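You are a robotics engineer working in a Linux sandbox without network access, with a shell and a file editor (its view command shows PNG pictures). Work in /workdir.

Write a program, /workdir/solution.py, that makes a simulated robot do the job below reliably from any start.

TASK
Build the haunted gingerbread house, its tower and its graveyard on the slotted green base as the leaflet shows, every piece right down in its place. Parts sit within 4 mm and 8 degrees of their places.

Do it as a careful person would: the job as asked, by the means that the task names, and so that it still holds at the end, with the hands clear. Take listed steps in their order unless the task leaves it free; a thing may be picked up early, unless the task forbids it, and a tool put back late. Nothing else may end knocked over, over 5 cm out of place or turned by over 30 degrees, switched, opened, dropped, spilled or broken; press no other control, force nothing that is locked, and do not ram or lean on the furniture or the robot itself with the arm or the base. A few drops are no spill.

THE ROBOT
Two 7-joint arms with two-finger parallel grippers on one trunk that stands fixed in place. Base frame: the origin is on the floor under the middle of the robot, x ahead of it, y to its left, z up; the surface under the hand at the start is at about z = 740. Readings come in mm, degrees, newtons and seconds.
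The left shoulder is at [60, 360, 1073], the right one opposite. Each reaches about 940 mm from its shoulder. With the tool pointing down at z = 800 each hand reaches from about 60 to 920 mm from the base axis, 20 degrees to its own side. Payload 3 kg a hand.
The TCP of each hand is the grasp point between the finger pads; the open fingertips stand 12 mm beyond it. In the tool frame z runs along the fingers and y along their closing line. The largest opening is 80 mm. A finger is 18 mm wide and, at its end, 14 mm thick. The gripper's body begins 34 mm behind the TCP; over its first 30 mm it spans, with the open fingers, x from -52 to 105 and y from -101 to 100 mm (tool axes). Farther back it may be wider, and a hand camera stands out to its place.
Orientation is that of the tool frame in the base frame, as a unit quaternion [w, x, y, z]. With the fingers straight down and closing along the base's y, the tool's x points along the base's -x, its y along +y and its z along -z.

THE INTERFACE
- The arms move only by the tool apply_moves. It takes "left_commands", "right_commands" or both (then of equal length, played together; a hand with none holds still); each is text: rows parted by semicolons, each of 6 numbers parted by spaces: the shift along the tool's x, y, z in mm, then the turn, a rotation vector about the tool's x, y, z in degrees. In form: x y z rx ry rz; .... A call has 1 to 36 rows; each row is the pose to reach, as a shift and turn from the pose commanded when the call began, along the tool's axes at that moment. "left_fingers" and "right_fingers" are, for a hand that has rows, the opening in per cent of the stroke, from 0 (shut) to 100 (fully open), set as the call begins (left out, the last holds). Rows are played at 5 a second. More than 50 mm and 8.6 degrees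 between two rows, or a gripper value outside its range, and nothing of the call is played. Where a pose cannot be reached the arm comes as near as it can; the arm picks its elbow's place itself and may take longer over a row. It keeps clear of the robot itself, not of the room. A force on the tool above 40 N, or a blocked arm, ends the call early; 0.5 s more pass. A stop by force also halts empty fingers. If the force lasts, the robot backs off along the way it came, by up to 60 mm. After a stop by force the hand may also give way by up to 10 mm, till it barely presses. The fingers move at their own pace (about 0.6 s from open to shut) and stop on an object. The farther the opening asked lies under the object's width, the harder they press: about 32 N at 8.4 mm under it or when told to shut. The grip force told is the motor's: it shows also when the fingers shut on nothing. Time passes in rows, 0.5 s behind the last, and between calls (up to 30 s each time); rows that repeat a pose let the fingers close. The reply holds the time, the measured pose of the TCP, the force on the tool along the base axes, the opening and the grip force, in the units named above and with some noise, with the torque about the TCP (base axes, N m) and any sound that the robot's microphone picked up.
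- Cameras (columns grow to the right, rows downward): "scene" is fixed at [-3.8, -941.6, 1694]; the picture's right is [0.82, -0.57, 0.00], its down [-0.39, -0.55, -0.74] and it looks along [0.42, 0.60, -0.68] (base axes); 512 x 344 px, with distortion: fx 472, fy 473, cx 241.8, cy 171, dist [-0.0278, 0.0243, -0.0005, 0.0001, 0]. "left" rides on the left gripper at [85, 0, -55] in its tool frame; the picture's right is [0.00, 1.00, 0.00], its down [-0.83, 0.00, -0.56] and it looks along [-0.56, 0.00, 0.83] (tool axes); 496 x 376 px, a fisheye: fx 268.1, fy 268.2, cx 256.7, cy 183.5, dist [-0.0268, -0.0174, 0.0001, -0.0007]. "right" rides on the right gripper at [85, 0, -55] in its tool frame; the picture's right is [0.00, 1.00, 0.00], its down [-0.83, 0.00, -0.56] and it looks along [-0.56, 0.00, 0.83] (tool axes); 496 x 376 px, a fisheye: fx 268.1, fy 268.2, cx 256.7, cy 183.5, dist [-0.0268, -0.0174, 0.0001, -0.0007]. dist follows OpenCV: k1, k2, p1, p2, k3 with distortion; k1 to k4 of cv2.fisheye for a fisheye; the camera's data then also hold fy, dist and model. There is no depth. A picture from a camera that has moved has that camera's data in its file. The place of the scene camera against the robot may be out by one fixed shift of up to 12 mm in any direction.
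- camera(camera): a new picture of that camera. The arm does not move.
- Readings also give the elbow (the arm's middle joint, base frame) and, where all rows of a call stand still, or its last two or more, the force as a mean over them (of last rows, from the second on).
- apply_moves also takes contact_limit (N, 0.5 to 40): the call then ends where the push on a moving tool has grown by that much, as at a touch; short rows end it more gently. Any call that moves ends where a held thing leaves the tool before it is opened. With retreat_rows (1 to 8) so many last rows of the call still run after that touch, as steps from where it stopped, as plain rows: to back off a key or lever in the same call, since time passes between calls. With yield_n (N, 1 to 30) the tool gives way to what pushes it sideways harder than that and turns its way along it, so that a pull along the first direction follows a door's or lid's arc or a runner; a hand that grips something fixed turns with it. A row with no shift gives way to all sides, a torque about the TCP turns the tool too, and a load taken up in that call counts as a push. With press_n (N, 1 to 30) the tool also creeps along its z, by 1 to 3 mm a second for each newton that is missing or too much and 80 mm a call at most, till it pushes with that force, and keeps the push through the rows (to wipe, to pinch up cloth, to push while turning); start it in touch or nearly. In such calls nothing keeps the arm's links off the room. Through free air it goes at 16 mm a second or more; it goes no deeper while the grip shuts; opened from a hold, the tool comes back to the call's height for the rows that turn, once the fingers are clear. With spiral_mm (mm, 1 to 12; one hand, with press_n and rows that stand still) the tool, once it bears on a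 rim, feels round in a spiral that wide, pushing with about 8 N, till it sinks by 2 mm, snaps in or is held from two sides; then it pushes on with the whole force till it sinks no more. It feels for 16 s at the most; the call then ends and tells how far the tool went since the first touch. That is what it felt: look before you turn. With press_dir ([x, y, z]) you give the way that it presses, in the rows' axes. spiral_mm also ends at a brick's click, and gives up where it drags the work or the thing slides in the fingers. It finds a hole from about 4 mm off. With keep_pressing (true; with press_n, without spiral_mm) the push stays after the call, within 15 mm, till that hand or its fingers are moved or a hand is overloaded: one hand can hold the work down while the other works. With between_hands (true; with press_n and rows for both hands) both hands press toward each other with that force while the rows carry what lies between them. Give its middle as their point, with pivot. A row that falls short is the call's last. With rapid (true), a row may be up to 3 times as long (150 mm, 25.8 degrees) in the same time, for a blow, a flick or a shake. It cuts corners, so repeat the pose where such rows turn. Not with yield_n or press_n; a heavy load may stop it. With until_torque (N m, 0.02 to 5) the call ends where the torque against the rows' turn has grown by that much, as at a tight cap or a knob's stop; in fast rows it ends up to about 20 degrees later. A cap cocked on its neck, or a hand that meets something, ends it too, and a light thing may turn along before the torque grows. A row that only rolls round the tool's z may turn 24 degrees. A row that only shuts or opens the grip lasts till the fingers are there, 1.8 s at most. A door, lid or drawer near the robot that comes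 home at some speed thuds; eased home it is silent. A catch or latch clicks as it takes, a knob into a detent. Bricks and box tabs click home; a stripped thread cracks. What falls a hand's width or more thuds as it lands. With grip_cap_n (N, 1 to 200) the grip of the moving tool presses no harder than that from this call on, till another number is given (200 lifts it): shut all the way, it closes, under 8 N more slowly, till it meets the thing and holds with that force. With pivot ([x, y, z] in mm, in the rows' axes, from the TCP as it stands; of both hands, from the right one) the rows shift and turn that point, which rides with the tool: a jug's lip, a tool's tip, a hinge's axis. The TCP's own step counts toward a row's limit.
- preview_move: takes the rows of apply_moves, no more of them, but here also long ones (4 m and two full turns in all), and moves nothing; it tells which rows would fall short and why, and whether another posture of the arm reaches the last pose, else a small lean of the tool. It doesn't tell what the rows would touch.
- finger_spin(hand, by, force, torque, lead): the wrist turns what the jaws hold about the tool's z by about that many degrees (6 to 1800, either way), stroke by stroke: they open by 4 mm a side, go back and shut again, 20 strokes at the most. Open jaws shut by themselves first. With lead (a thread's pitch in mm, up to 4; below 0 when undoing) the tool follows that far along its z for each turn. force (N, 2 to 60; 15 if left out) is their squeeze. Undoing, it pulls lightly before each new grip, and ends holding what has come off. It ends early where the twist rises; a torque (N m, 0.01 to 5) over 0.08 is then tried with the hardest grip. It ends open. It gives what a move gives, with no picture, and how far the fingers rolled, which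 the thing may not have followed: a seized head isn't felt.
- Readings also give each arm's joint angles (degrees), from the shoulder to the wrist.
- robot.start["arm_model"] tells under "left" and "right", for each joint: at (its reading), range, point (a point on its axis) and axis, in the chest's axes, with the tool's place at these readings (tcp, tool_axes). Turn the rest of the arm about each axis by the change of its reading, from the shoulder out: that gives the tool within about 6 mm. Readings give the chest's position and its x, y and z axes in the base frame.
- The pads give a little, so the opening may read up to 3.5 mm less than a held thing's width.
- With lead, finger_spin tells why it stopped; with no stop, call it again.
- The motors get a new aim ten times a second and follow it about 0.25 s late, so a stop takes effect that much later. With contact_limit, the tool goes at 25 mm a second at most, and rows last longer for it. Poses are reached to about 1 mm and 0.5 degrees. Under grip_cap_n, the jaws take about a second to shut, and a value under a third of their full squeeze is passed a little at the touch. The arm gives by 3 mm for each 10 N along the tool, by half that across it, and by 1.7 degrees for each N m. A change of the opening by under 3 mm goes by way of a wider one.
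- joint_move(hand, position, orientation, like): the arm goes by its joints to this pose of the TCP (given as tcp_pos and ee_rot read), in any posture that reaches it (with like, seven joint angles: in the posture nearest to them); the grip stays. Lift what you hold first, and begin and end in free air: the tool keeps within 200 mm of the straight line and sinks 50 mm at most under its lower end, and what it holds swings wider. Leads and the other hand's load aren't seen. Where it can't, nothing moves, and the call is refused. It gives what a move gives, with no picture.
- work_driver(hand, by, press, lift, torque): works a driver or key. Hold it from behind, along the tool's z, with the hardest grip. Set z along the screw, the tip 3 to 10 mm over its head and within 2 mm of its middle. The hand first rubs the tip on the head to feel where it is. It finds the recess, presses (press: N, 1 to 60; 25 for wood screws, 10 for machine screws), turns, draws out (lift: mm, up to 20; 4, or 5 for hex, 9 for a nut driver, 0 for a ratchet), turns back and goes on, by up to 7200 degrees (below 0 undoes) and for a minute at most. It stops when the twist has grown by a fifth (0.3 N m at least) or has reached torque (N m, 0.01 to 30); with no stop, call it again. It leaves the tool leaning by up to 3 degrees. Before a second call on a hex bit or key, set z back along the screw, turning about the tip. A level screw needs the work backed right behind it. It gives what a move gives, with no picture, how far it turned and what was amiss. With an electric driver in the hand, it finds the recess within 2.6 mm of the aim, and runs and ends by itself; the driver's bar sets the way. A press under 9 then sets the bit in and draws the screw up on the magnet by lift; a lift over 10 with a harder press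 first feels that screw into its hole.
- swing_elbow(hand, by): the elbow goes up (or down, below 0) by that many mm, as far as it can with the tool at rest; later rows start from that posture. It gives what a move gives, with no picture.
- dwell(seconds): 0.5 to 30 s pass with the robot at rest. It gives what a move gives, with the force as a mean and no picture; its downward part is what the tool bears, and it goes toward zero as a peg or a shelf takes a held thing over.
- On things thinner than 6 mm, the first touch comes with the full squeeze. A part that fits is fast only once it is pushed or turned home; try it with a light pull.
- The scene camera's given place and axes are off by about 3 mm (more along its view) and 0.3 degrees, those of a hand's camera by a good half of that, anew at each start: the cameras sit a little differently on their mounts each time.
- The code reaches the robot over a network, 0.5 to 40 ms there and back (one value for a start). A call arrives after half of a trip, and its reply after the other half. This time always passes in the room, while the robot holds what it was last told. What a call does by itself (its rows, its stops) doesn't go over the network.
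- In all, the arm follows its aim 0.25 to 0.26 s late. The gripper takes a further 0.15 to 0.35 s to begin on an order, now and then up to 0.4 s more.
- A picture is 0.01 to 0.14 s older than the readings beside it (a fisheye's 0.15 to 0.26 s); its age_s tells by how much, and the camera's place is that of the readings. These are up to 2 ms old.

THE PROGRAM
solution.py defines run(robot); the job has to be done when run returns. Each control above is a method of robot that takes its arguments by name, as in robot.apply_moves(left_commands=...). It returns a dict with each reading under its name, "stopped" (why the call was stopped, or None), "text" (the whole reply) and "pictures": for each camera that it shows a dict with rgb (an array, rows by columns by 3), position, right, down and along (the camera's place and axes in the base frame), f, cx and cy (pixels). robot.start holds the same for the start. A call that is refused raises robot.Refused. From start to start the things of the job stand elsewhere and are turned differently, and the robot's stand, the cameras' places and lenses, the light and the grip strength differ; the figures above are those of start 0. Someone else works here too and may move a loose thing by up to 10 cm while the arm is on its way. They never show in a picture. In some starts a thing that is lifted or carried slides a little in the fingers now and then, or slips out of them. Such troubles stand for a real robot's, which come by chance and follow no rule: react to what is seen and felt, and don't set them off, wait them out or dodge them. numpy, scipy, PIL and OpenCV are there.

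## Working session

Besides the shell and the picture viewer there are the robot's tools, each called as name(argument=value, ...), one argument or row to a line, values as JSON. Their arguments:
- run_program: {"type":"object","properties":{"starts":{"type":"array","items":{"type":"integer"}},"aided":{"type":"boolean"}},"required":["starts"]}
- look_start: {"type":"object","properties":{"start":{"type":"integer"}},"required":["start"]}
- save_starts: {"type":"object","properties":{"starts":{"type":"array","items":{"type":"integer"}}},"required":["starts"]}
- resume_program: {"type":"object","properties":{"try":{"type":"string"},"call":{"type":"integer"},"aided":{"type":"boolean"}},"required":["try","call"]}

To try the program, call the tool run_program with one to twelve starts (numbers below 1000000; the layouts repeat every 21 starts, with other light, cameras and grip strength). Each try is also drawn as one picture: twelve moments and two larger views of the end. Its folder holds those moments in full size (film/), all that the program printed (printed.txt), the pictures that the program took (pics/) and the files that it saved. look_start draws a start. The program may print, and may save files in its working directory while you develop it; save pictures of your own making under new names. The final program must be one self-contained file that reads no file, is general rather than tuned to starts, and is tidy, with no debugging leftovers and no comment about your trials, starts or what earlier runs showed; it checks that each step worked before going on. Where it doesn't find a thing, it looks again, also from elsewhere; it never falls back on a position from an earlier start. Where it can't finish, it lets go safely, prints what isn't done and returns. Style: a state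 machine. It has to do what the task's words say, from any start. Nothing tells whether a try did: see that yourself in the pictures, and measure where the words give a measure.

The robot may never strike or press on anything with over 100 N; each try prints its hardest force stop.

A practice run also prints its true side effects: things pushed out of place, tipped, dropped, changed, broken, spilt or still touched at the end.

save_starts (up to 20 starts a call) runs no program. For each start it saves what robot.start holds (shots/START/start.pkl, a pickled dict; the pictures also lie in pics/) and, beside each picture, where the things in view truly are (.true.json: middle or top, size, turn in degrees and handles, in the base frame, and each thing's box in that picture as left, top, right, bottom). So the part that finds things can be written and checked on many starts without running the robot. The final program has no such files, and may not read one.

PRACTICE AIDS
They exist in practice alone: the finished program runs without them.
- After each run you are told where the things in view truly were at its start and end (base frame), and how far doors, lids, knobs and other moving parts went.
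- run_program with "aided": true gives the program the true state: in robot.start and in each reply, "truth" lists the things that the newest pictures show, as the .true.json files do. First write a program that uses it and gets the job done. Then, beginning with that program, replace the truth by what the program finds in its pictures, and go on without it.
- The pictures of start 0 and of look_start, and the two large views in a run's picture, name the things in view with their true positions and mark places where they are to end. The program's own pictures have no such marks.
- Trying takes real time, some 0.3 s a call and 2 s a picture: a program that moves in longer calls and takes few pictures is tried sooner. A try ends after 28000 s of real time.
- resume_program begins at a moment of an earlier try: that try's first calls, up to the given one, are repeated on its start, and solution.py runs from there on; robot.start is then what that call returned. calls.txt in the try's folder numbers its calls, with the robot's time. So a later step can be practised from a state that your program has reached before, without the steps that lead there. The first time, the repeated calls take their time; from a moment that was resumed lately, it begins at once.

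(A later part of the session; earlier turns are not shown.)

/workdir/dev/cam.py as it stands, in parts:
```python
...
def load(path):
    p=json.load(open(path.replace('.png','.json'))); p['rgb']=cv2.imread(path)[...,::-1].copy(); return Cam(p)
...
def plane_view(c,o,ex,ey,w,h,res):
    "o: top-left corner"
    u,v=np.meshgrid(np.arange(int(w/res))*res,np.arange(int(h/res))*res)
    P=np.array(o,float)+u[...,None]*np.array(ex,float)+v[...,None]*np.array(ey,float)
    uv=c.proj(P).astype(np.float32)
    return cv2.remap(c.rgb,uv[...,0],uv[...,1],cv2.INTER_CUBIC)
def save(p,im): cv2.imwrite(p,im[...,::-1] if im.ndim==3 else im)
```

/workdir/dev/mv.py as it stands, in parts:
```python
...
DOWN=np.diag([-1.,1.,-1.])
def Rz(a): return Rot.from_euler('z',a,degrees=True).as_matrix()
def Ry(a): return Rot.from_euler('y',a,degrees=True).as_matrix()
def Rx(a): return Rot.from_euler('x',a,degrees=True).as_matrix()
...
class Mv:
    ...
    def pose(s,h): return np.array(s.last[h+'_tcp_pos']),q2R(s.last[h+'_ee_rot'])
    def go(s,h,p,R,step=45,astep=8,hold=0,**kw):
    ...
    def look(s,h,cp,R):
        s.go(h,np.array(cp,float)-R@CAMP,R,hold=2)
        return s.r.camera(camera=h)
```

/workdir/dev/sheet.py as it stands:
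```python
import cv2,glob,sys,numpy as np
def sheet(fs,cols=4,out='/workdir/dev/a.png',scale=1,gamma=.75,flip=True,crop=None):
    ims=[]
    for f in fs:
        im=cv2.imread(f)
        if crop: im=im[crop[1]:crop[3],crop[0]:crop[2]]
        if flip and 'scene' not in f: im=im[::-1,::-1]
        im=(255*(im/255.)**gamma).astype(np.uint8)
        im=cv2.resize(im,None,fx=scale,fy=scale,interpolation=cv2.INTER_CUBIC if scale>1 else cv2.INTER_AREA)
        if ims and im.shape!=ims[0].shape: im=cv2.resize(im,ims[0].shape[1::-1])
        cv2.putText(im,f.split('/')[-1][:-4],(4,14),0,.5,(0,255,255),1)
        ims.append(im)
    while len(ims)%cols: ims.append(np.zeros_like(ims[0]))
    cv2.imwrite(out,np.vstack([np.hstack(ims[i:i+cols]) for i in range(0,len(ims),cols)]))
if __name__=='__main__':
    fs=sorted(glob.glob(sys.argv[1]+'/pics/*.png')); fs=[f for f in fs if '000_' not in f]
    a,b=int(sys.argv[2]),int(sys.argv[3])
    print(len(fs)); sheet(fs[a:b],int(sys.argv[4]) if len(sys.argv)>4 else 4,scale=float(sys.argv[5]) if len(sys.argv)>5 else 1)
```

View /workdir/dev/a.png

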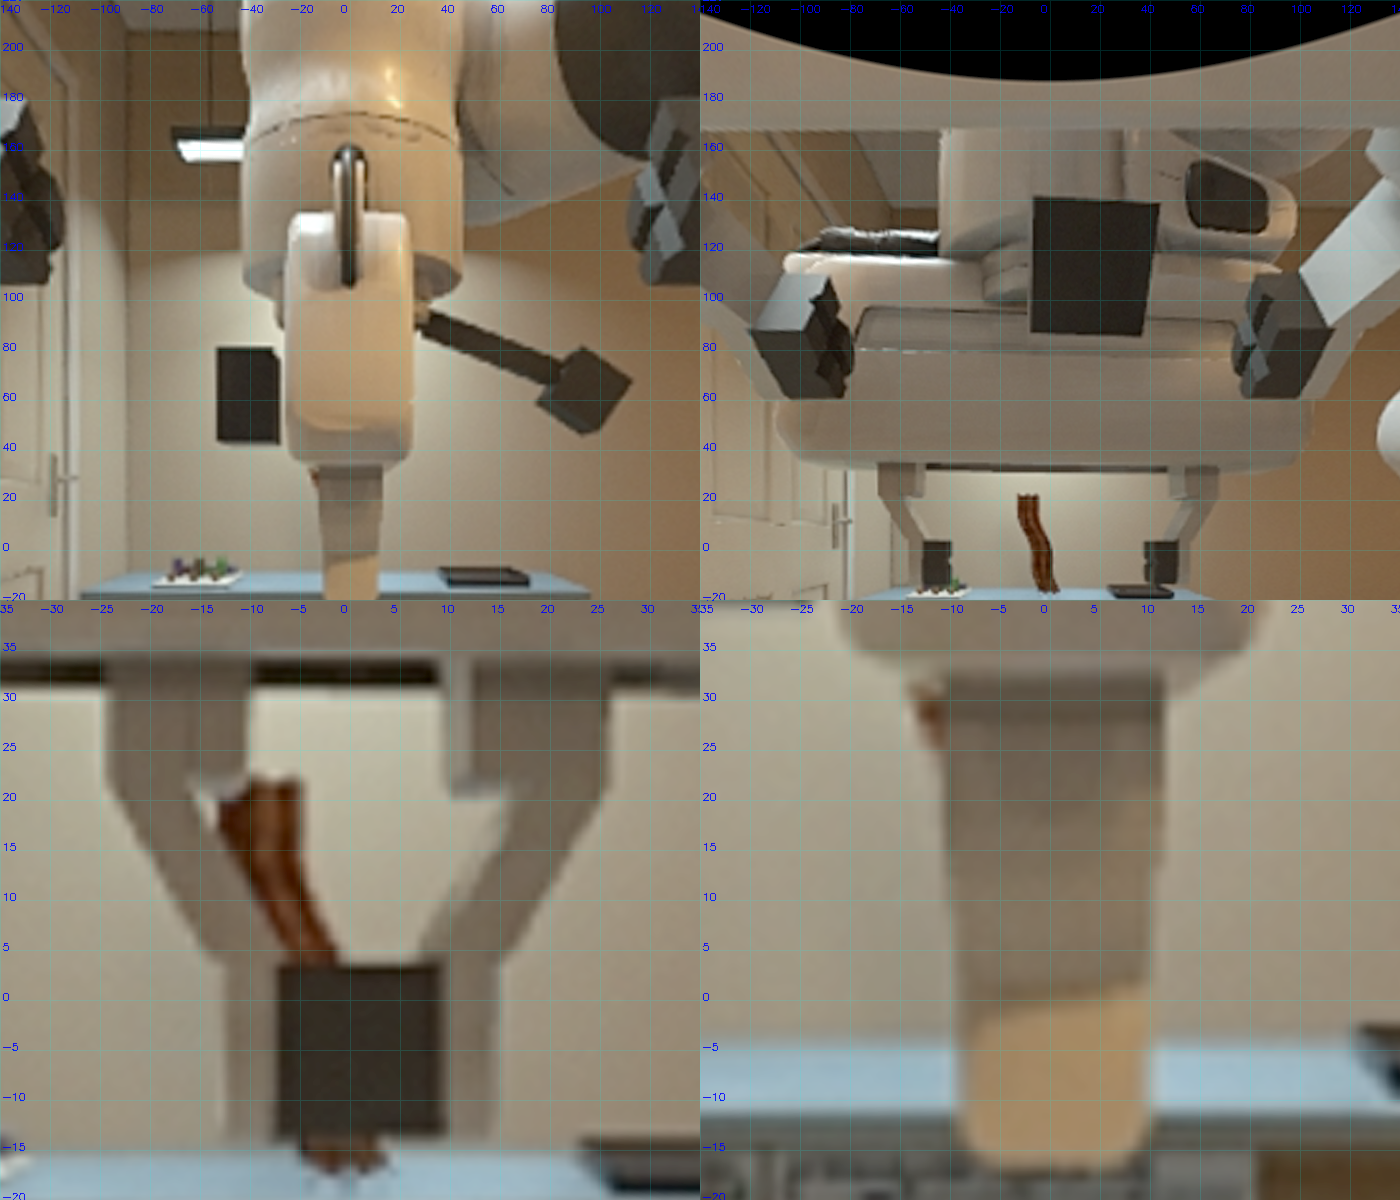

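```bash
cd /workdir
cat > dev/e1.py <<'E'
import json
def rd(m,h,tag=''):
    r=m.last; print(tag,r['clock'],r[h+'_tcp_pos'],r[h+'_ee_rot'],'F',r[h+'_contact_force'],'T',r[h+'_torque'],'gap',r[h+'_finger_gap'],r[h+'_gripper_force'],r['stopped'],{k:v for k,v in r.items() if not k.startswith(('left','right','chest')) and k not in('text','pictures','truth','clock','stopped')})
def raw(m,h,rows,**kw):
    m.last=m.r.apply_moves(**{h+'_commands':rows},**kw); rd(m,h,rows[:30]+' '+str(kw))
def tr(m,name):
    r=m.r.camera(camera='scene'); print([ (t['centre'],t['yaw'],t['tilt']) for t in r['truth'] if t['name']==name])
def run(robot):
    print(type(robot.start['truth']),str(robot.start['truth'])[:300])
    m=Mv(robot)
    m.go('left',[500,200,1000],DOWN)
    T=np.array([520,-40,960.])
    m.go('right',T,DOWN)
    m.look('left',[520,260,985],Rz(-90)@Ry(-56)@DOWN)
    m.go('right',T,Rz(90)@DOWN,hold=2); robot.camera(camera='left')
    for i in range(4): raw(m,'right','0 0 0 0 0 0')
    for i in range(5): raw(m,'right','0.3 0 0 0 0 0')
    for i in range(4): raw(m,'right','0 0 2 0 0 0')
    for i in range(3): raw(m,'right','0 0 10 0 0 0')
    for i in range(3): raw(m,'right','0 0 -10 0 0 0;0 0 -10 0 0 0;0 0 -10 0 0 0')
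    for i in range(3): raw(m,'right','0 0 0 0 0 0.5')
    m.cmd['right']=m.pose('right')
    m.go('right',[450,-400,1000],DOWN)
    h='left'; R=Rz(-90)@DOWN
    m.go(h,[585,123,920],R,left_fingers=30)
    m.go(h,[585,123,816],R,step=20,hold=2); robot.camera(camera=h)
    raw(m,h,'0 0 0 0 0 0',left_fingers=0); robot.camera(camera=h)
    m.go(h,[585,123,836],R,step=10); m.go(h,[585,123,920],R); robot.camera(camera=h)
    R=DOWN
    m.go(h,[660,-25.5,920],R); m.go(h,[660+2,-25.5+1.5,835],R,hold=2); robot.camera(camera=h)
    raw(m,h,'0 0 10 0 0 0;0 0 20 0 0 0',contact_limit=4)
    raw(m,h,'0 0 0 0 0 0',press_n=10,spiral_mm=4); print(m.last['text'])
    robot.camera(camera=h); tr(m,'side wall'); tr(m,'slotted garden base')
    raw(m,h,'0 0 0 0 0 0',left_fingers=25)
    raw(m,h,'0 0 -30 0 0 0;0 0 -60 0 0 0')
    robot.camera(camera=h);tr(m,'side wall')
E
cat dev/mv.py dev/e1.py > solution.py
```

```text
(no output)
```

run_program(
  starts=[21],
  aided=true,
)

```text
start 21: the program ran to its end; ended at 49 s after 49 calls; force stops 0; side effects: none; picture: runs/008_start21/film.png
truly, at the start (base frame, mm): slotted garden base middle [630.0, -92.0, 760.0], turned -90.0 degrees; door gable middle [640.0, 123.0, 813.0], turned -90.0 degrees; window gable middle [730.0, 123.0, 813.0], turned -90.0 degrees; side wall middle [585.0, 123.0, 789.0], turned -90.0 degrees; side wall middle [640.0, 228.0, 789.0], turned -90.0 degrees; biscuit tree middle [730.0, 228.0, 805.0], turned -90.0 degrees; fence middle [530.0, 123.0, 775.0], turned -90.0 degrees; fence middle [585.0, 228.0, 775.0], turned -90.0 degrees; gravestone middle [518.0, -287.0, 778.0], turned -90.0 degrees; gravestone middle [518.0, -345.0, 778.0], turned -90.0 degrees; gravestone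 middle [518.0, -403.0, 778.0], turned -90.0 degrees; chocolate roof middle [752.0, -343.0, 788.0], turned -58.0 degrees; chimney middle [602.0, -516.0, 757.0], turned -123.0 degrees; wide tower drum middle [474.0, -88.0, 783.0], turned -145.0 degrees; slim tower drum middle [526.0, -528.0, 756.0], turned -1.0 degrees; spire middle [499.0, -231.0, 781.0], turned 82.0 degrees
truly, at the end (base frame, mm): slotted garden base middle [630.0, -92.0, 760.0], turned -90.0 degrees; door gable middle [640.0, 123.0, 813.0], turned -90.0 degrees; window gable middle [730.0, 123.0, 813.0], turned -90.0 degrees; side wall middle [660.0, -25.0, 793.0], turned 0.0 degrees; side wall middle [640.0, 228.0, 789.0], turned -90.0 degrees; biscuit tree middle [730.0, 228.0, 805.0], turned -90.0 degrees; fence middle [530.0, 123.0, 775.0], turned -90.0 degrees; fence middle [585.0, 228.0, 775.0], turned -90.0 degrees; gravestone middle [518.0, -287.0, 778.0], turned -90.0 degrees; gravestone middle [518.0, -345.0, 778.0], turned -90.0 degrees; gravestone middle [518.0, -403.0, 778.0], turned -90.0 degrees; chocolate roof middle [752.0, -343.0, 788.0], turned -58.0 degrees; chimney middle [602.0, -516.0, 757.0], turned -123.0 degrees; wide tower drum middle [474.0, -88.0, 783.0], turned -145.0 degrees; slim tower drum middle [526.0, -528.0, 756.0], turned -1.0 degrees; spire middle [499.0, -231.0, 781.0], turned 82.0 degrees
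8.  84.  26.  52.  19.] [-3.6, 1.5, 16.0] 6.0 36.8
0 0 10 0 0 0;0 0 20 0 0 0 {'contact_limit': 4} 41.8 [662.9, -26.0, 844.0] [0.001, 0.0, 1.0, -0.001] F [-0.5, 0.4, 2.5] T [0.05, 0.01, 0.06] gap 5.9 37.1 stopped in row 1 (left hand): the force on the tool changed by as much as was asked; the commanded pose now lies on the row's line, as far along as the tool got {'stopped in row 1 (left hand)': "the force on the tool changed by as much as was asked; the commanded pose now lies on the row's line, as far along as the tool got"}
0 0 0 0 0 0 {'press_n': 10, 'spiral_mm': 4} 46.3 [661.0, -26.9, 834.6] [0.001, 0.003, 1.0, 0.003] F [-0.6, -0.1, 1.2] T [0.02, 0.07, 0.01] gap 5.9 36.6 stopped in row 1 (left hand): it sank and bears again, or is held from two sides; the commanded pose is now the measured one {'the left tool went since the first touch': [-1.4, -1.1, -9.4], 'stopped in row 1 (left hand)': 'it sank and bears again, or is held from two sides; the commanded pose is now the measured one'}
clock: 46.3
left_tcp_pos: [661.0, -26.9, 834.6]
left_ee_rot: [0.001, 0.003, 1.0, 0.003]
left_contact_force: [-0.6, -0.1, 1.2]
left_mean force: [-0.56, 0.5, 6.73]
left_torque: [0.02, 0.07, 0.01]
left_finger_gap: 5.9
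left_gripper_force: 36.6
left_joint angles: [53.9, 49.9, -26.9, 84.5, 25.8, 51.9, 18.7]
left_elbow: [261.2, 149.7, 1222.9]
right_tcp_pos: [450.2, -401.7, 998.0]
right_ee_rot: [-0.002, -0.003, 1.0, 0.002]
right_contact_force: [0.1, 0.2, 0.1]
right_mean force: [0.08, 0.05, -0.12]
right_torque: [-0.01, 0.03, -0.02]
right_finger_gap: 80.1
right_gripper_force: 0.1
right_joint angles: [-12.0, -21.3, 6.0, 152.6, 3.1, 48.9, -8.8]
right_elbow: [24.5, -341.6, 1400.2]
left joints allow a turn about the tool's z of: [260.0, -110.0]
the left tool went since the first touch: [-1.4, -1.1, -9.4]
chest position: [0.0, 0.1, 1073.0]
chest axes: [[1.0, 0.0, 0.0], [0.0, 1.0, 0.0], [0.0, 0.0, 1.0]]
stopped in row 1 (left hand): it sank and bears again, or is held from two sides; the commanded pose is now the measured one
[([660.0, -26.0, 793.0], 0.0, 1), ([640.0, 228.0, 789.0], -90.0, 0)]
[([630.0, -92.0, 760.0], -90.0, 0)]
0 0 0 0 0 0 {'left_fingers': 25} 47.9 [661.0, -26.9, 834.6] [0.001, 0.003, 1.0, 0.002] F [-0.9, -0.1, -1.0] T [-0.01, 0.01, 0.02] gap 19.7 0.0 None {}
0 0 -30 0 0 0;0 0 -60 0 0 0 {} 48.8 [660.2, -27.3, 894.3] [0.0, 0.003, 1.0, 0.002] F [0.0, -0.1, -0.2] T [0.0, 0.03, -0.01] gap 19.7 0.0 None {}
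[([660.0, -25.0, 793.0], 0.0, 0), ([640.0, 228.0, 789.0], -90.0, 0)]
```

```bash
cd /workdir && d=$(ls -d runs/* | tail -1); cut -c1-250 $d/printed.txt | grep -v '^left_\|^right_\|^chest'; python3 dev/sheet.py $d 0 15 4 0.8
```

```text
<class 'list'> [{'name': 'slotted garden base', 'centre': [630.0, -92.0, 760.0], 'size': [284.0, 184.0, 17.0], 'yaw': -90.0, 'tilt': 0, 'foot_top_z': [752.0, 769.0]}, {'name': 'door gable', 'centre': [640.0, 123.0, 813.0], 'size': [90.0, 7.0, 114.0],
go left [ 500.  200. 1000.] err [ 0.7 -0.2 -0.3] [ 0.   -0.11  0.11] None [ 12.  -8.   8. 139.   1.  49.  19.] [-0.7, -0.1, 0.0] 79.9 0.0
go right [520. -40. 960.] err [1.  0.1 0.8] [-0.23  0.    0.  ] None [ 19.  10.  16. 123.  -4.  47.  38.] [0.1, -0.7, 1.0] 80.1 0.1
go left [ 520.   166.9 1024.7] err [ 0.  -0.2  0.3] [-0.17  0.08  0.14] None [  31.   -4.  -23.  138.   68.   61. -126.] [-0.3, -0.1, 0.0] 79.9 0.1
go right [520. -40. 960.] err [-0.5  0.3 -0.4] [-0.24  0.08  0.  ] None [ 11.  11.  24. 123.  -6.  47. -51.] [-1.0, 0.6, 0.1] 80.1 0.0
0 0 0 0 0 0 {} 10.7 [519.5, -39.7, 959.6] [-0.002, -0.707, 0.708, -0.001] F [0.2, 1.9, -0.1] T [0.01, -0.01, 0.01] gap 80.1 0.1 None {}
0 0 0 0 0 0 {} 11.4 [519.6, -39.7, 959.6] [-0.002, -0.707, 0.708, -0.001] F [0.4, 0.3, -0.2] T [0.03, -0.03, 0.0] gap 80.1 0.0 None {}
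0 0 0 0 0 0 {} 12.1 [519.5, -39.7, 959.6] [-0.002, -0.707, 0.708, -0.001] F [0.6, 0.3, 0.5] T [-0.06, -0.01, -0.02] gap 80.1 0.1 None {}
0 0 0 0 0 0 {} 12.8 [519.5, -39.7, 959.6] [-0.002, -0.707, 0.708, -0.001] F [0.0, 0.6, -0.4] T [-0.02, 0.03, 0.0] gap 80.1 0.1 None {}
0.3 0 0 0 0 0 {} 13.5 [520.5, -40.1, 959.9] [-0.002, -0.707, 0.708, -0.001] F [0.8, 0.1, -0.7] T [0.0, 0.02, -0.01] gap 80.1 0.0 None {}
0.3 0 0 0 0 0 {} 14.2 [520.4, -40.0, 959.8] [-0.002, -0.707, 0.708, -0.001] F [0.7, 0.6, -0.2] T [-0.03, -0.02, -0.03] gap 80.1 0.1 None {}
0.3 0 0 0 0 0 {} 14.9 [519.8, -41.1, 959.7] [-0.002, -0.707, 0.708, -0.001] F [0.2, 0.9, -0.5] T [0.0, -0.01, 0.0] gap 80.1 0.0 None {}
0.3 0 0 0 0 0 {} 15.6 [519.9, -41.1, 959.8] [-0.002, -0.707, 0.708, -0.001] F [-1.0, 0.4, -0.3] T [-0.01, -0.02, -0.01] gap 80.1 0.0 None {}
0.3 0 0 0 0 0 {} 16.3 [519.9, -41.1, 959.8] [-0.002, -0.707, 0.708, -0.001] F [-0.2, 0.9, -0.4] T [0.0, -0.01, 0.02] gap 80.1 0.1 None {}
0 0 2 0 0 0 {} 17.0 [519.4, -41.8, 957.6] [0.0, -0.707, 0.708, -0.001] F [-0.1, -0.9, 0.5] T [-0.01, 0.04, 0.02] gap 80.1 0.0 None {}
0 0 2 0 0 0 {} 17.7 [519.4, -41.9, 955.4] [-0.001, -0.707, 0.708, -0.001] F [-0.2, 0.5, 0.0] T [0.0, -0.01, 0.01] gap 80.1 0.0 None {}
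0 0 2 0 0 0 {} 18.4 [519.4, -41.9, 954.1] [-0.001, -0.707, 0.708, -0.001] F [-0.3, -0.1, -0.3] T [0.01, 0.01, -0.03] gap 80.1 0.0 None {}
0 0 2 0 0 0 {} 19.1 [519.3, -41.9, 951.7] [-0.002, -0.707, 0.708, -0.001] F [0.5, 0.3, -0.3] T [0.01, 0.0, 0.04] gap 80.1 0.1 None {}
0 0 10 0 0 0 {} 19.8 [519.1, -42.6, 942.1] [-0.001, -0.707, 0.708, -0.001] F [0.2, 1.4, 0.3] T [0.0, -0.01, -0.03] gap 80.1 0.1 None {}
0 0 10 0 0 0 {} 20.5 [519.4, -41.9, 932.3] [-0.001, -0.707, 0.708, -0.001] F [-0.1, -0.4, 0.6] T [0.03, -0.04, 0.03] gap 80.1 0.1 None {}
0 0 10 0 0 0 {} 21.2 [519.2, -42.0, 922.1] [0.001, 0.707, -0.707, 0.001] F [0.0, 0.7, 0.0] T [-0.02, 0.01, 0.0] gap 80.1 0.2 None {}
0 0 -10 0 0 0;0 0 -10 0 0 0;0  {} 22.4 [519.3, -41.7, 932.7] [-0.001, -0.707, 0.708, -0.001] F [-0.3, 0.4, 0.1] T [-0.02, 0.02, 0.0] gap 80.1 0.0 None {}
0 0 -10 0 0 0;0 0 -10 0 0 0;0  {} 23.4 [519.4, -41.6, 942.1] [-0.001, -0.707, 0.708, -0.001] F [0.2, 0.0, -0.5] T [-0.02, 0.03, -0.01] gap 80.1 0.0 None {}
0 0 -10 0 0 0;0 0 -10 0 0 0;0  {} 24.6 [519.2, -42.0, 952.6] [-0.001, -0.707, 0.708, -0.001] F [0.3, -0.2, -0.4] T [0.01, -0.04, 0.01] gap 80.1 0.1 None {}
0 0 0 0 0 0.5 {} 25.3 [519.2, -42.0, 952.5] [-0.002, -0.703, 0.711, -0.001] F [0.4, 0.0, -0.6] T [-0.04, 0.02, -0.02] gap 80.1 0.0 None {}
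0 0 0 0 0 0.5 {} 26.0 [520.1, -42.6, 952.5] [-0.002, -0.7, 0.714, -0.001] F [0.7, 0.0, -0.1] T [0.0, 0.01, 0.01] gap 80.1 0.1 None {}
0 0 0 0 0 0.5 {} 26.7 [519.5, -40.9, 952.3] [-0.001, -0.697, 0.717, -0.001] F [-0.1, -0.1, -0.2] T [-0.04, -0.04, 0.0] gap 80.1 0.1 None {}
go right [ 450. -400. 1000.] err [ 0.2 -2.1 -2.2] [0.34 0.23 0.11] None [-12. -21.   6. 153.   3.  49.  -9.] [0.2, 0.4, 0.7] 80.1 0.0
go left [585. 123. 920.] err [-0.1  0.4 -0.6] [-0.08 -0.24  0.16] None [ 43.  17. -20. 122.   8.  42. -71.] [0.0, -0.1, -0.1] 24.3 0.0
go left [585. 123. 816.] err [ 5.9 -0.6 15.9] [-0.57 -3.65  0.41] None [ 42.  28. -17. 122.  14.  28. -75.] [0.0, 2.2, 31.2] 24.3 0.1
0 0 0 0 0 0 {'left_fingers': 0} 34.8 [590.6, 122.3, 832.1] [0.025, 0.705, 0.709, 0.017] F [-2.7, 2.2, 30.8] T [-0.1, -1.47, 0.12] gap 6.1 36.7 None {}
go left [585. 123. 836.] err [ 0.7 -0.4 -0.6] [-0.24 -0.08  0.08] None [ 42.  27. -17. 121.  14.  33. -75.] [-0.2, 2.3, 29.3] 5.6 37.5
go left [585. 123. 920.] err [ -0.7   0.6 -15. ] [ 0.41  3.65 -0.32] None [ 43.  20. -20. 119.  11.  46. -74.] [-0.2, -0.1, 0.0] 5.6 37.2
go left [660.  -25.5 920. ] err [ 0.  -0.2 -0.3] [-0.11 -0.23 -0.46] None [ 55.  42. -29.  85.  23.  59.  20.] [0.9, -0.6, 0.3] 5.6 36.9
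go left [662. -24. 835.] err [ 0.9 -2.4  8.9] [-0.11 -0.34  0.  ] None [ 54.  49. -28.  84.  26.  52.  19.] [-3.6, 1.5, 16.0] 6.0 36.8
0 0 10 0 0 0;0 0 20 0 0 0 {'contact_limit': 4} 41.8 [662.9, -26.0, 844.0] [0.001, 0.0, 1.0, -0.001] F [-0.5, 0.4, 2.5] T [0.05, 0.01, 0.06] gap 5.9 37.1 stopped in row 1 (left hand): the force on the tool changed by as much as was asked; the commande
0 0 0 0 0 0 {'press_n': 10, 'spiral_mm': 4} 46.3 [661.0, -26.9, 834.6] [0.001, 0.003, 1.0, 0.003] F [-0.6, -0.1, 1.2] T [0.02, 0.07, 0.01] gap 5.9 36.6 stopped in row 1 (left hand): it sank and bears again, or is held from two sides; the commanded po
clock: 46.3
left joints allow a turn about the tool's z of: [260.0, -110.0]
the left tool went since the first touch: [-1.4, -1.1, -9.4]
stopped in row 1 (left hand): it sank and bears again, or is held from two sides; the commanded pose is now the measured one
[([660.0, -26.0, 793.0], 0.0, 1), ([640.0, 228.0, 789.0], -90.0, 0)]
[([630.0, -92.0, 760.0], -90.0, 0)]
0 0 0 0 0 0 {'left_fingers': 25} 47.9 [661.0, -26.9, 834.6] [0.001, 0.003, 1.0, 0.002] F [-0.9, -0.1, -1.0] T [-0.01, 0.01, 0.02] gap 19.7 0.0 None {}
0 0 -30 0 0 0;0 0 -60 0 0 0 {} 48.8 [660.2, -27.3, 894.3] [0.0, 0.003, 1.0, 0.002] F [0.0, -0.1, -0.2] T [0.0, 0.03, -0.01] gap 19.7 0.0 None {}
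[([660.0, -25.0, 793.0], 0.0, 0), ([640.0, 228.0, 789.0], -90.0, 0)]
11
```

View /workdir/dev/a.png

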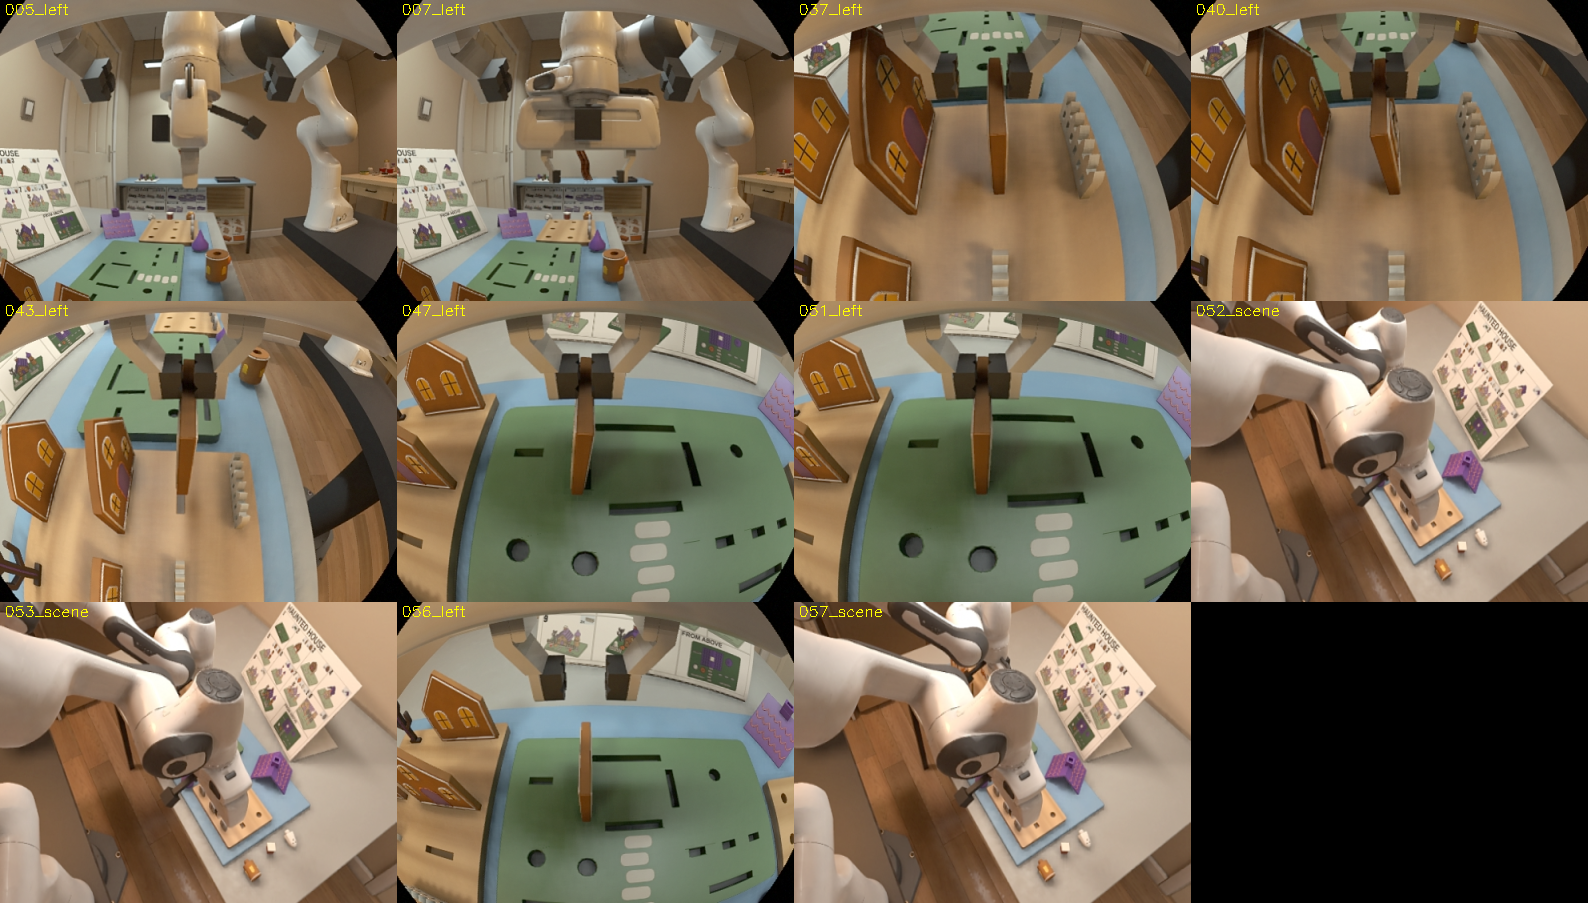

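```bash
cd /workdir
cat > dev/e1.py <<'E'
import json
def run(robot):
    m=Mv(robot); log=[]
    def show(h,name,p,az,op,lift=110,tilts=(),azs=(0,),panel=False):
        o='left' if h=='right' else 'right'; s=1 if h=='right' else -1
        R=Rz(az)@DOWN; p=np.array(p,float)
        m.go(h,[p[0],p[1],950],R,**{h+'_fingers':op})
        m.go(h,p+[0,0,25],R); m.go(h,p,R,step=15,hold=1)
        m.go(h,p,R,hold=3,**{h+'_fingers':0}); g=m.pose(h); gap=m.last[h+'_finger_gap']
        m.go(h,p+[0,0,20],R,step=10); m.go(h,[p[0],p[1],960],R)
        for a in azs:
            m.go(h,[540,-40*s,960],Rz(a)@DOWN,hold=2); c=robot.camera(camera=o)['pictures'][o]
            t=m.pose(h); log.append(dict(name=name,g=[g[0].tolist(),g[1].tolist()],t=[t[0].tolist(),t[1].tolist()],gap=gap,cam=o))
        for a in tilts:
            m.go(h,[540,-60*s,980],Rx(a*s)@DOWN,hold=2); robot.camera(camera=o)
            t=m.pose(h); log.append(dict(name=name,g=[g[0].tolist(),g[1].tolist()],t=[t[0].tolist(),t[1].tolist()],gap=gap,cam=o))
        m.go(h,[p[0],p[1],960],R); m.go(h,p+[0,0,14],R,hold=1)
        if panel:
            m.last=robot.apply_moves(**{h+'_commands':'0 0 0 0 0 0'},press_n=8,spiral_mm=4); m.cmd[h]=m.pose(h); print(m.last['stopped'])
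        else: m.go(h,p,R,step=8,hold=1)
        m.go(h,m.cmd[h][0],R,hold=3,**{h+'_fingers':op}); m.go(h,[p[0],p[1],950],R)
    m.go('right',[450,-350,1000],DOWN)
    m.go('left',[500,300,1000],DOWN)
    m.look('left',[540,165,915],Rz(-90)@Ry(-56)@DOWN)
    show('right','wide',[499,-331,808],0,80)
    show('right','slim',[696,-273,796],0,70)
    show('right','spire',[790,-278,778],0,80)
    show('right','grave',[518,-195,797],90,30,panel=True,azs=(0,))
    show('right','roof',[786,-127,822],-5,55,azs=(0,90),tilts=(50,))
    m.go('right',[450,-350,1000],DOWN)
    m.go('left',[450,350,1000],DOWN)
    m.go('right',[473,-89,950],Rz(61)@DOWN)
    m.look('left',[540,200,915],Rz(-90)@Ry(-56)@DOWN)
    show('right','chimney',[473,-89,778],61,55)
    m.go('right',[500,-300,1000],DOWN)
    m.go('left',[500,300,1000],DOWN)
    m.look('right',[540,-165,915],Rz(90)@Ry(-56)@DOWN)
    show('left','door',[640,273,858],-90,30,panel=True)
    show('left','window',[730,273,858],-90,30,panel=True)
    show('left','tree',[730,378,847],-90,30,panel=True)
    show('left','side',[640,378,826],-90,30,panel=True)
    show('left','fence',[530,273,795],-90,30,panel=True)
    json.dump(log,open('log.json','w'))
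E
cat dev/mv.py dev/e1.py > solution.py
```

```text
(no output)
```

run_program(
  starts=[28],
  aided=true,
)

```text
start 28: the program ran to its end; ended at 305 s after 160 calls; force stops 0; side effects: none; picture: runs/009_start28/film.png
truly, at the start (base frame, mm): slotted garden base middle [630.0, 58.0, 760.0], turned -90.0 degrees; door gable middle [640.0, 273.0, 813.0], turned -90.0 degrees; window gable middle [730.0, 273.0, 813.0], turned -90.0 degrees; side wall middle [585.0, 273.0, 789.0], turned -90.0 degrees; side wall middle [640.0, 378.0, 789.0], turned -90.0 degrees; biscuit tree middle [730.0, 378.0, 805.0], turned -90.0 degrees; fence middle [530.0, 273.0, 775.0], turned -90.0 degrees; fence middle [585.0, 378.0, 775.0], turned -90.0 degrees; gravestone middle [518.0, -137.0, 778.0], turned -90.0 degrees; gravestone middle [518.0, -195.0, 778.0], turned -90.0 degrees; gravestone middle [518.0, -253.0, 778.0], turned -90.0 degrees; chocolate roof middle [786.0, -127.0, 788.0], turned -95.0 degrees; chimney middle [473.0, -89.0, 769.0], turned 151.0 degrees; wide tower drum middle [499.0, -331.0, 783.0], turned -47.0 degrees; slim tower drum middle [696.0, -273.0, 777.0], turned -176.0 degrees; spire middle [790.0, -278.0, 781.0], turned 33.0 degrees
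truly, at the end (base frame, mm): slotted garden base middle [630.0, 58.0, 760.0], turned -90.0 degrees; door gable middle [640.0, 273.0, 813.0], turned -90.0 degrees; window gable middle [730.0, 274.0, 813.0], turned -90.0 degrees; side wall middle [585.0, 273.0, 789.0], turned -90.0 degrees; side wall middle [640.0, 378.0, 789.0], turned -90.0 degrees; biscuit tree middle [730.0, 379.0, 805.0], turned -90.0 degrees; fence middle [530.0, 273.0, 775.0], turned -90.0 degrees; fence middle [585.0, 378.0, 775.0], turned -90.0 degrees; gravestone middle [518.0, -137.0, 778.0], turned -90.0 degrees; gravestone middle [518.0, -195.0, 778.0], turned -89.0 degrees; gravestone middle [518.0, -253.0, 778.0], turned -90.0 degrees; chocolate roof middle [787.0, -127.0, 788.0], turned -95.0 degrees; chimney middle [473.0, -89.0, 769.0], turned 151.0 degrees; wide tower drum middle [500.0, -391.0, 760.0], turned 0.0 degrees; slim tower drum middle [696.0, -274.0, 777.0], turned -176.0 degrees; spire middle [790.0, -278.0, 781.0], turned 33.0 degrees
0.24  0.08 -0.  ] None [ -6.  25.   4. 121.  -4.  34. -89.] [1.0, 1.0, -0.2] 6.3 20.5
go left [640. 378. 960.] err [ 0.8 -1.5  1.6] [ 0.24  0.08 -0.16] None [ -7.  13.   6. 119.  -2.  48. -90.] [0.0, 0.5, -0.8] 6.3 20.7
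go left [540.  40. 960.] err [ 0.9 -1.  -0.9] [ 0.11 -0.11  0.11] None [ 22.  13.  12. 120.  -4.  48.  36.] [0.8, -0.2, -0.2] 6.3 20.6
go left [640. 378. 960.] err [ 0.7 -1.1  2. ] [0.24 0.08 0.49] None [ -7.  13.   6. 119.  -2.  48. -90.] [0.3, -0.6, 0.9] 6.3 20.6
go left [640. 378. 840.] err [-0.4  0.5  1.5] [0.24 0.08 0.16] None [ -7.  26.   5. 121.  -4.  34. -89.] [0.2, 0.4, 0.2] 6.3 21.3
None
go left [642.8 377.6 825.8] err [-0.5 -1.1 -3.6] [-0.24  0.08 -0.32] None [ -7.  28.   6. 120.  -5.  32. -89.] [-0.6, -0.1, -0.4] 24.2 0.1
go left [640. 378. 950.] err [-0.7 -0.6 -3.1] [-0.16 -0.   -0.32] None [ -9.  14.   7. 120.  -2.  46. -90.] [0.9, -0.2, -1.0] 24.2 0.1
go left [530. 273. 950.] err [-1.9  0.1 -3.5] [-0.08 -0.08 -0.32] None [ -3.  -1.  13. 141.   1.  41. -80.] [0.9, 0.8, -0.6] 24.2 0.0
go left [530. 273. 820.] err [-0.3 -1.1 -2.4] [-0.24  0.08 -0.4 ] None [ -1.  17.  10. 141.  -8.  22. -74.] [0.8, 0.2, -0.6] 24.2 0.1
go left [530. 273. 795.] err [-0.4 -1.1 -2.3] [-0.16  0.16 -0.32] None [ -0.  21.   9. 140. -10.  19. -73.] [0.5, 0.0, 0.4] 24.2 0.1
go left [530. 273. 795.] err [-0.4 -1.1 -2.4] [-0.24  0.08  0.16] None [  0.  21.   9. 140. -10.  19. -72.] [0.8, 0.0, -0.3] 6.4 21.0
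go left [530. 273. 815.] err [-0.9 -1.8 -3.1] [-0.24  0.08  0.16] None [ -1.  18.  10. 141.  -8.  21. -73.] [-0.4, 0.6, -0.6] 6.4 21.4
go left [530. 273. 960.] err [-1.9 -0.3 -4. ] [-0.24  0.08  0.16] None [ -3.  -2.  14. 140.   1.  42. -80.] [-0.7, 0.0, -0.1] 6.4 21.6
go left [540.  40. 960.] err [-1.  -1.  -3.9] [-0.46  0.    0.11] None [ 14.  14.  20. 120.  -6.  47.  38.] [0.7, -0.5, -0.3] 6.1 21.4
go left [530. 273. 960.] err [ 0.  -1.  -2.6] [-0.32 -0.16  0.16] None [ -3.  -2.  13. 140.   1.  42. -80.] [-1.1, -0.1, 0.4] 6.1 21.0
go left [530. 273. 809.] err [ 0.5 -1.9 -4.2] [-0.32 -0.16  0.16] None [ -1.  20.  10. 141.  -9.  20. -73.] [0.0, 0.9, 0.3] 6.1 21.0
stopped in row 1 (left hand): it sank and bears again, or is held from two sides; the commanded pose is now the measured one
go left [529.2 271.3 794.8] err [-0.2 -0.2 -0.1] [ 0.24 -0.08 -0.  ] None [  0.  21.   9. 141. -11.  19. -72.] [0.0, -0.4, 0.0] 24.3 0.3
go left [530. 273. 950.] err [ 0.5 -0.6 -0.4] [ 0.16 -0.16 -0.  ] None [ -4.  -1.  14. 140.   0.  41. -80.] [-0.2, -0.4, 0.8] 24.3 0.1
```

```bash
cd /workdir && d=$(ls -d runs/* | tail -1); ls $d; cat > dev/held.py <<'E'
import sys,glob; sys.path.insert(0,'/workdir/dev')
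from cam import *
d=sys.argv[1]
L=json.load(open(d+'/log.json')); fs=[f for f in sorted(glob.glob(d+'/pics/*.png')) if '000_' not in f]
fs=[f for i,f in enumerate(fs) if i not in (0,8,10)]
out=[]
for l,f in zip(L,fs):
    c=load(f); T=np.array(l['t'][0]); R=np.array(l['t'][1]); print(l['name'],f[-13:],l['gap'],np.round(l['g'][0],1))
    w=64; res=.27; zt=25; zb=-110
    ex=np.array([-1.,0,0])*(1 if l['cam']=='left' else -1)
    im=plane_view(c,T-ex*w+[0,0,zt],ex,[0,0,-1],2*w,zt-zb,res)
    im=np.ascontiguousarray((255*(im/255.)**.7).astype(np.uint8)); ov=im.copy()
    for x in range(-60,61,10):
        u=int((x+w)/res); cv2.line(ov,(u,0),(u,2000),(0,255,255)); cv2.putText(im,str(x),(u-10,12),0,.35,(0,0,255))
    for z in range(zb,zt+1,10):
        v=int((zt-z)/res); cv2.line(ov,(0,v),(2000,v),(0,255,255)); cv2.putText(im,str(z),(2,v),0,.35,(0,0,255))
    out.append(cv2.addWeighted(im,.87,ov,.13,0))
out=out[:5]+out[6:]
save('/workdir/dev/a.png',np.vstack([np.hstack(out[i:i+4]) for i in(0,4,8)]))
E
python3 dev/held.py $d
```

```text
calls.txt
film
film.png
log.json
pics
printed.txt
solution.py
wide /014_left.png 38.7 [ 499.  -330.8  808.6]
slim /031_left.png 31.9 [ 696.6 -273.   795.2]
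spire /046_left.png 40.4 [ 790.2 -278.3  777.4]
grave /063_left.png 6.7 [ 518.  -195.5  797.1]
roof /079_left.png 21.9 [ 786.  -126.8  820.9]
roof /082_left.png 21.9 [ 786.  -126.8  820.9]
roof /084_left.png 21.9 [ 786.  -126.8  820.9]
chimney /106_left.png 21.3 [472.5 -88.3 777.5]
door 126_right.png 6.9 [640.4 273.4 859.1]
window 142_right.png 6.9 [728.5 273.  853.9]
tree 156_right.png 6.8 [730.1 377.2 847.4]
side 172_right.png 6.3 [640.3 378.  827.9]
fence 186_right.png 6.4 [529.6 271.9 792.6]
```

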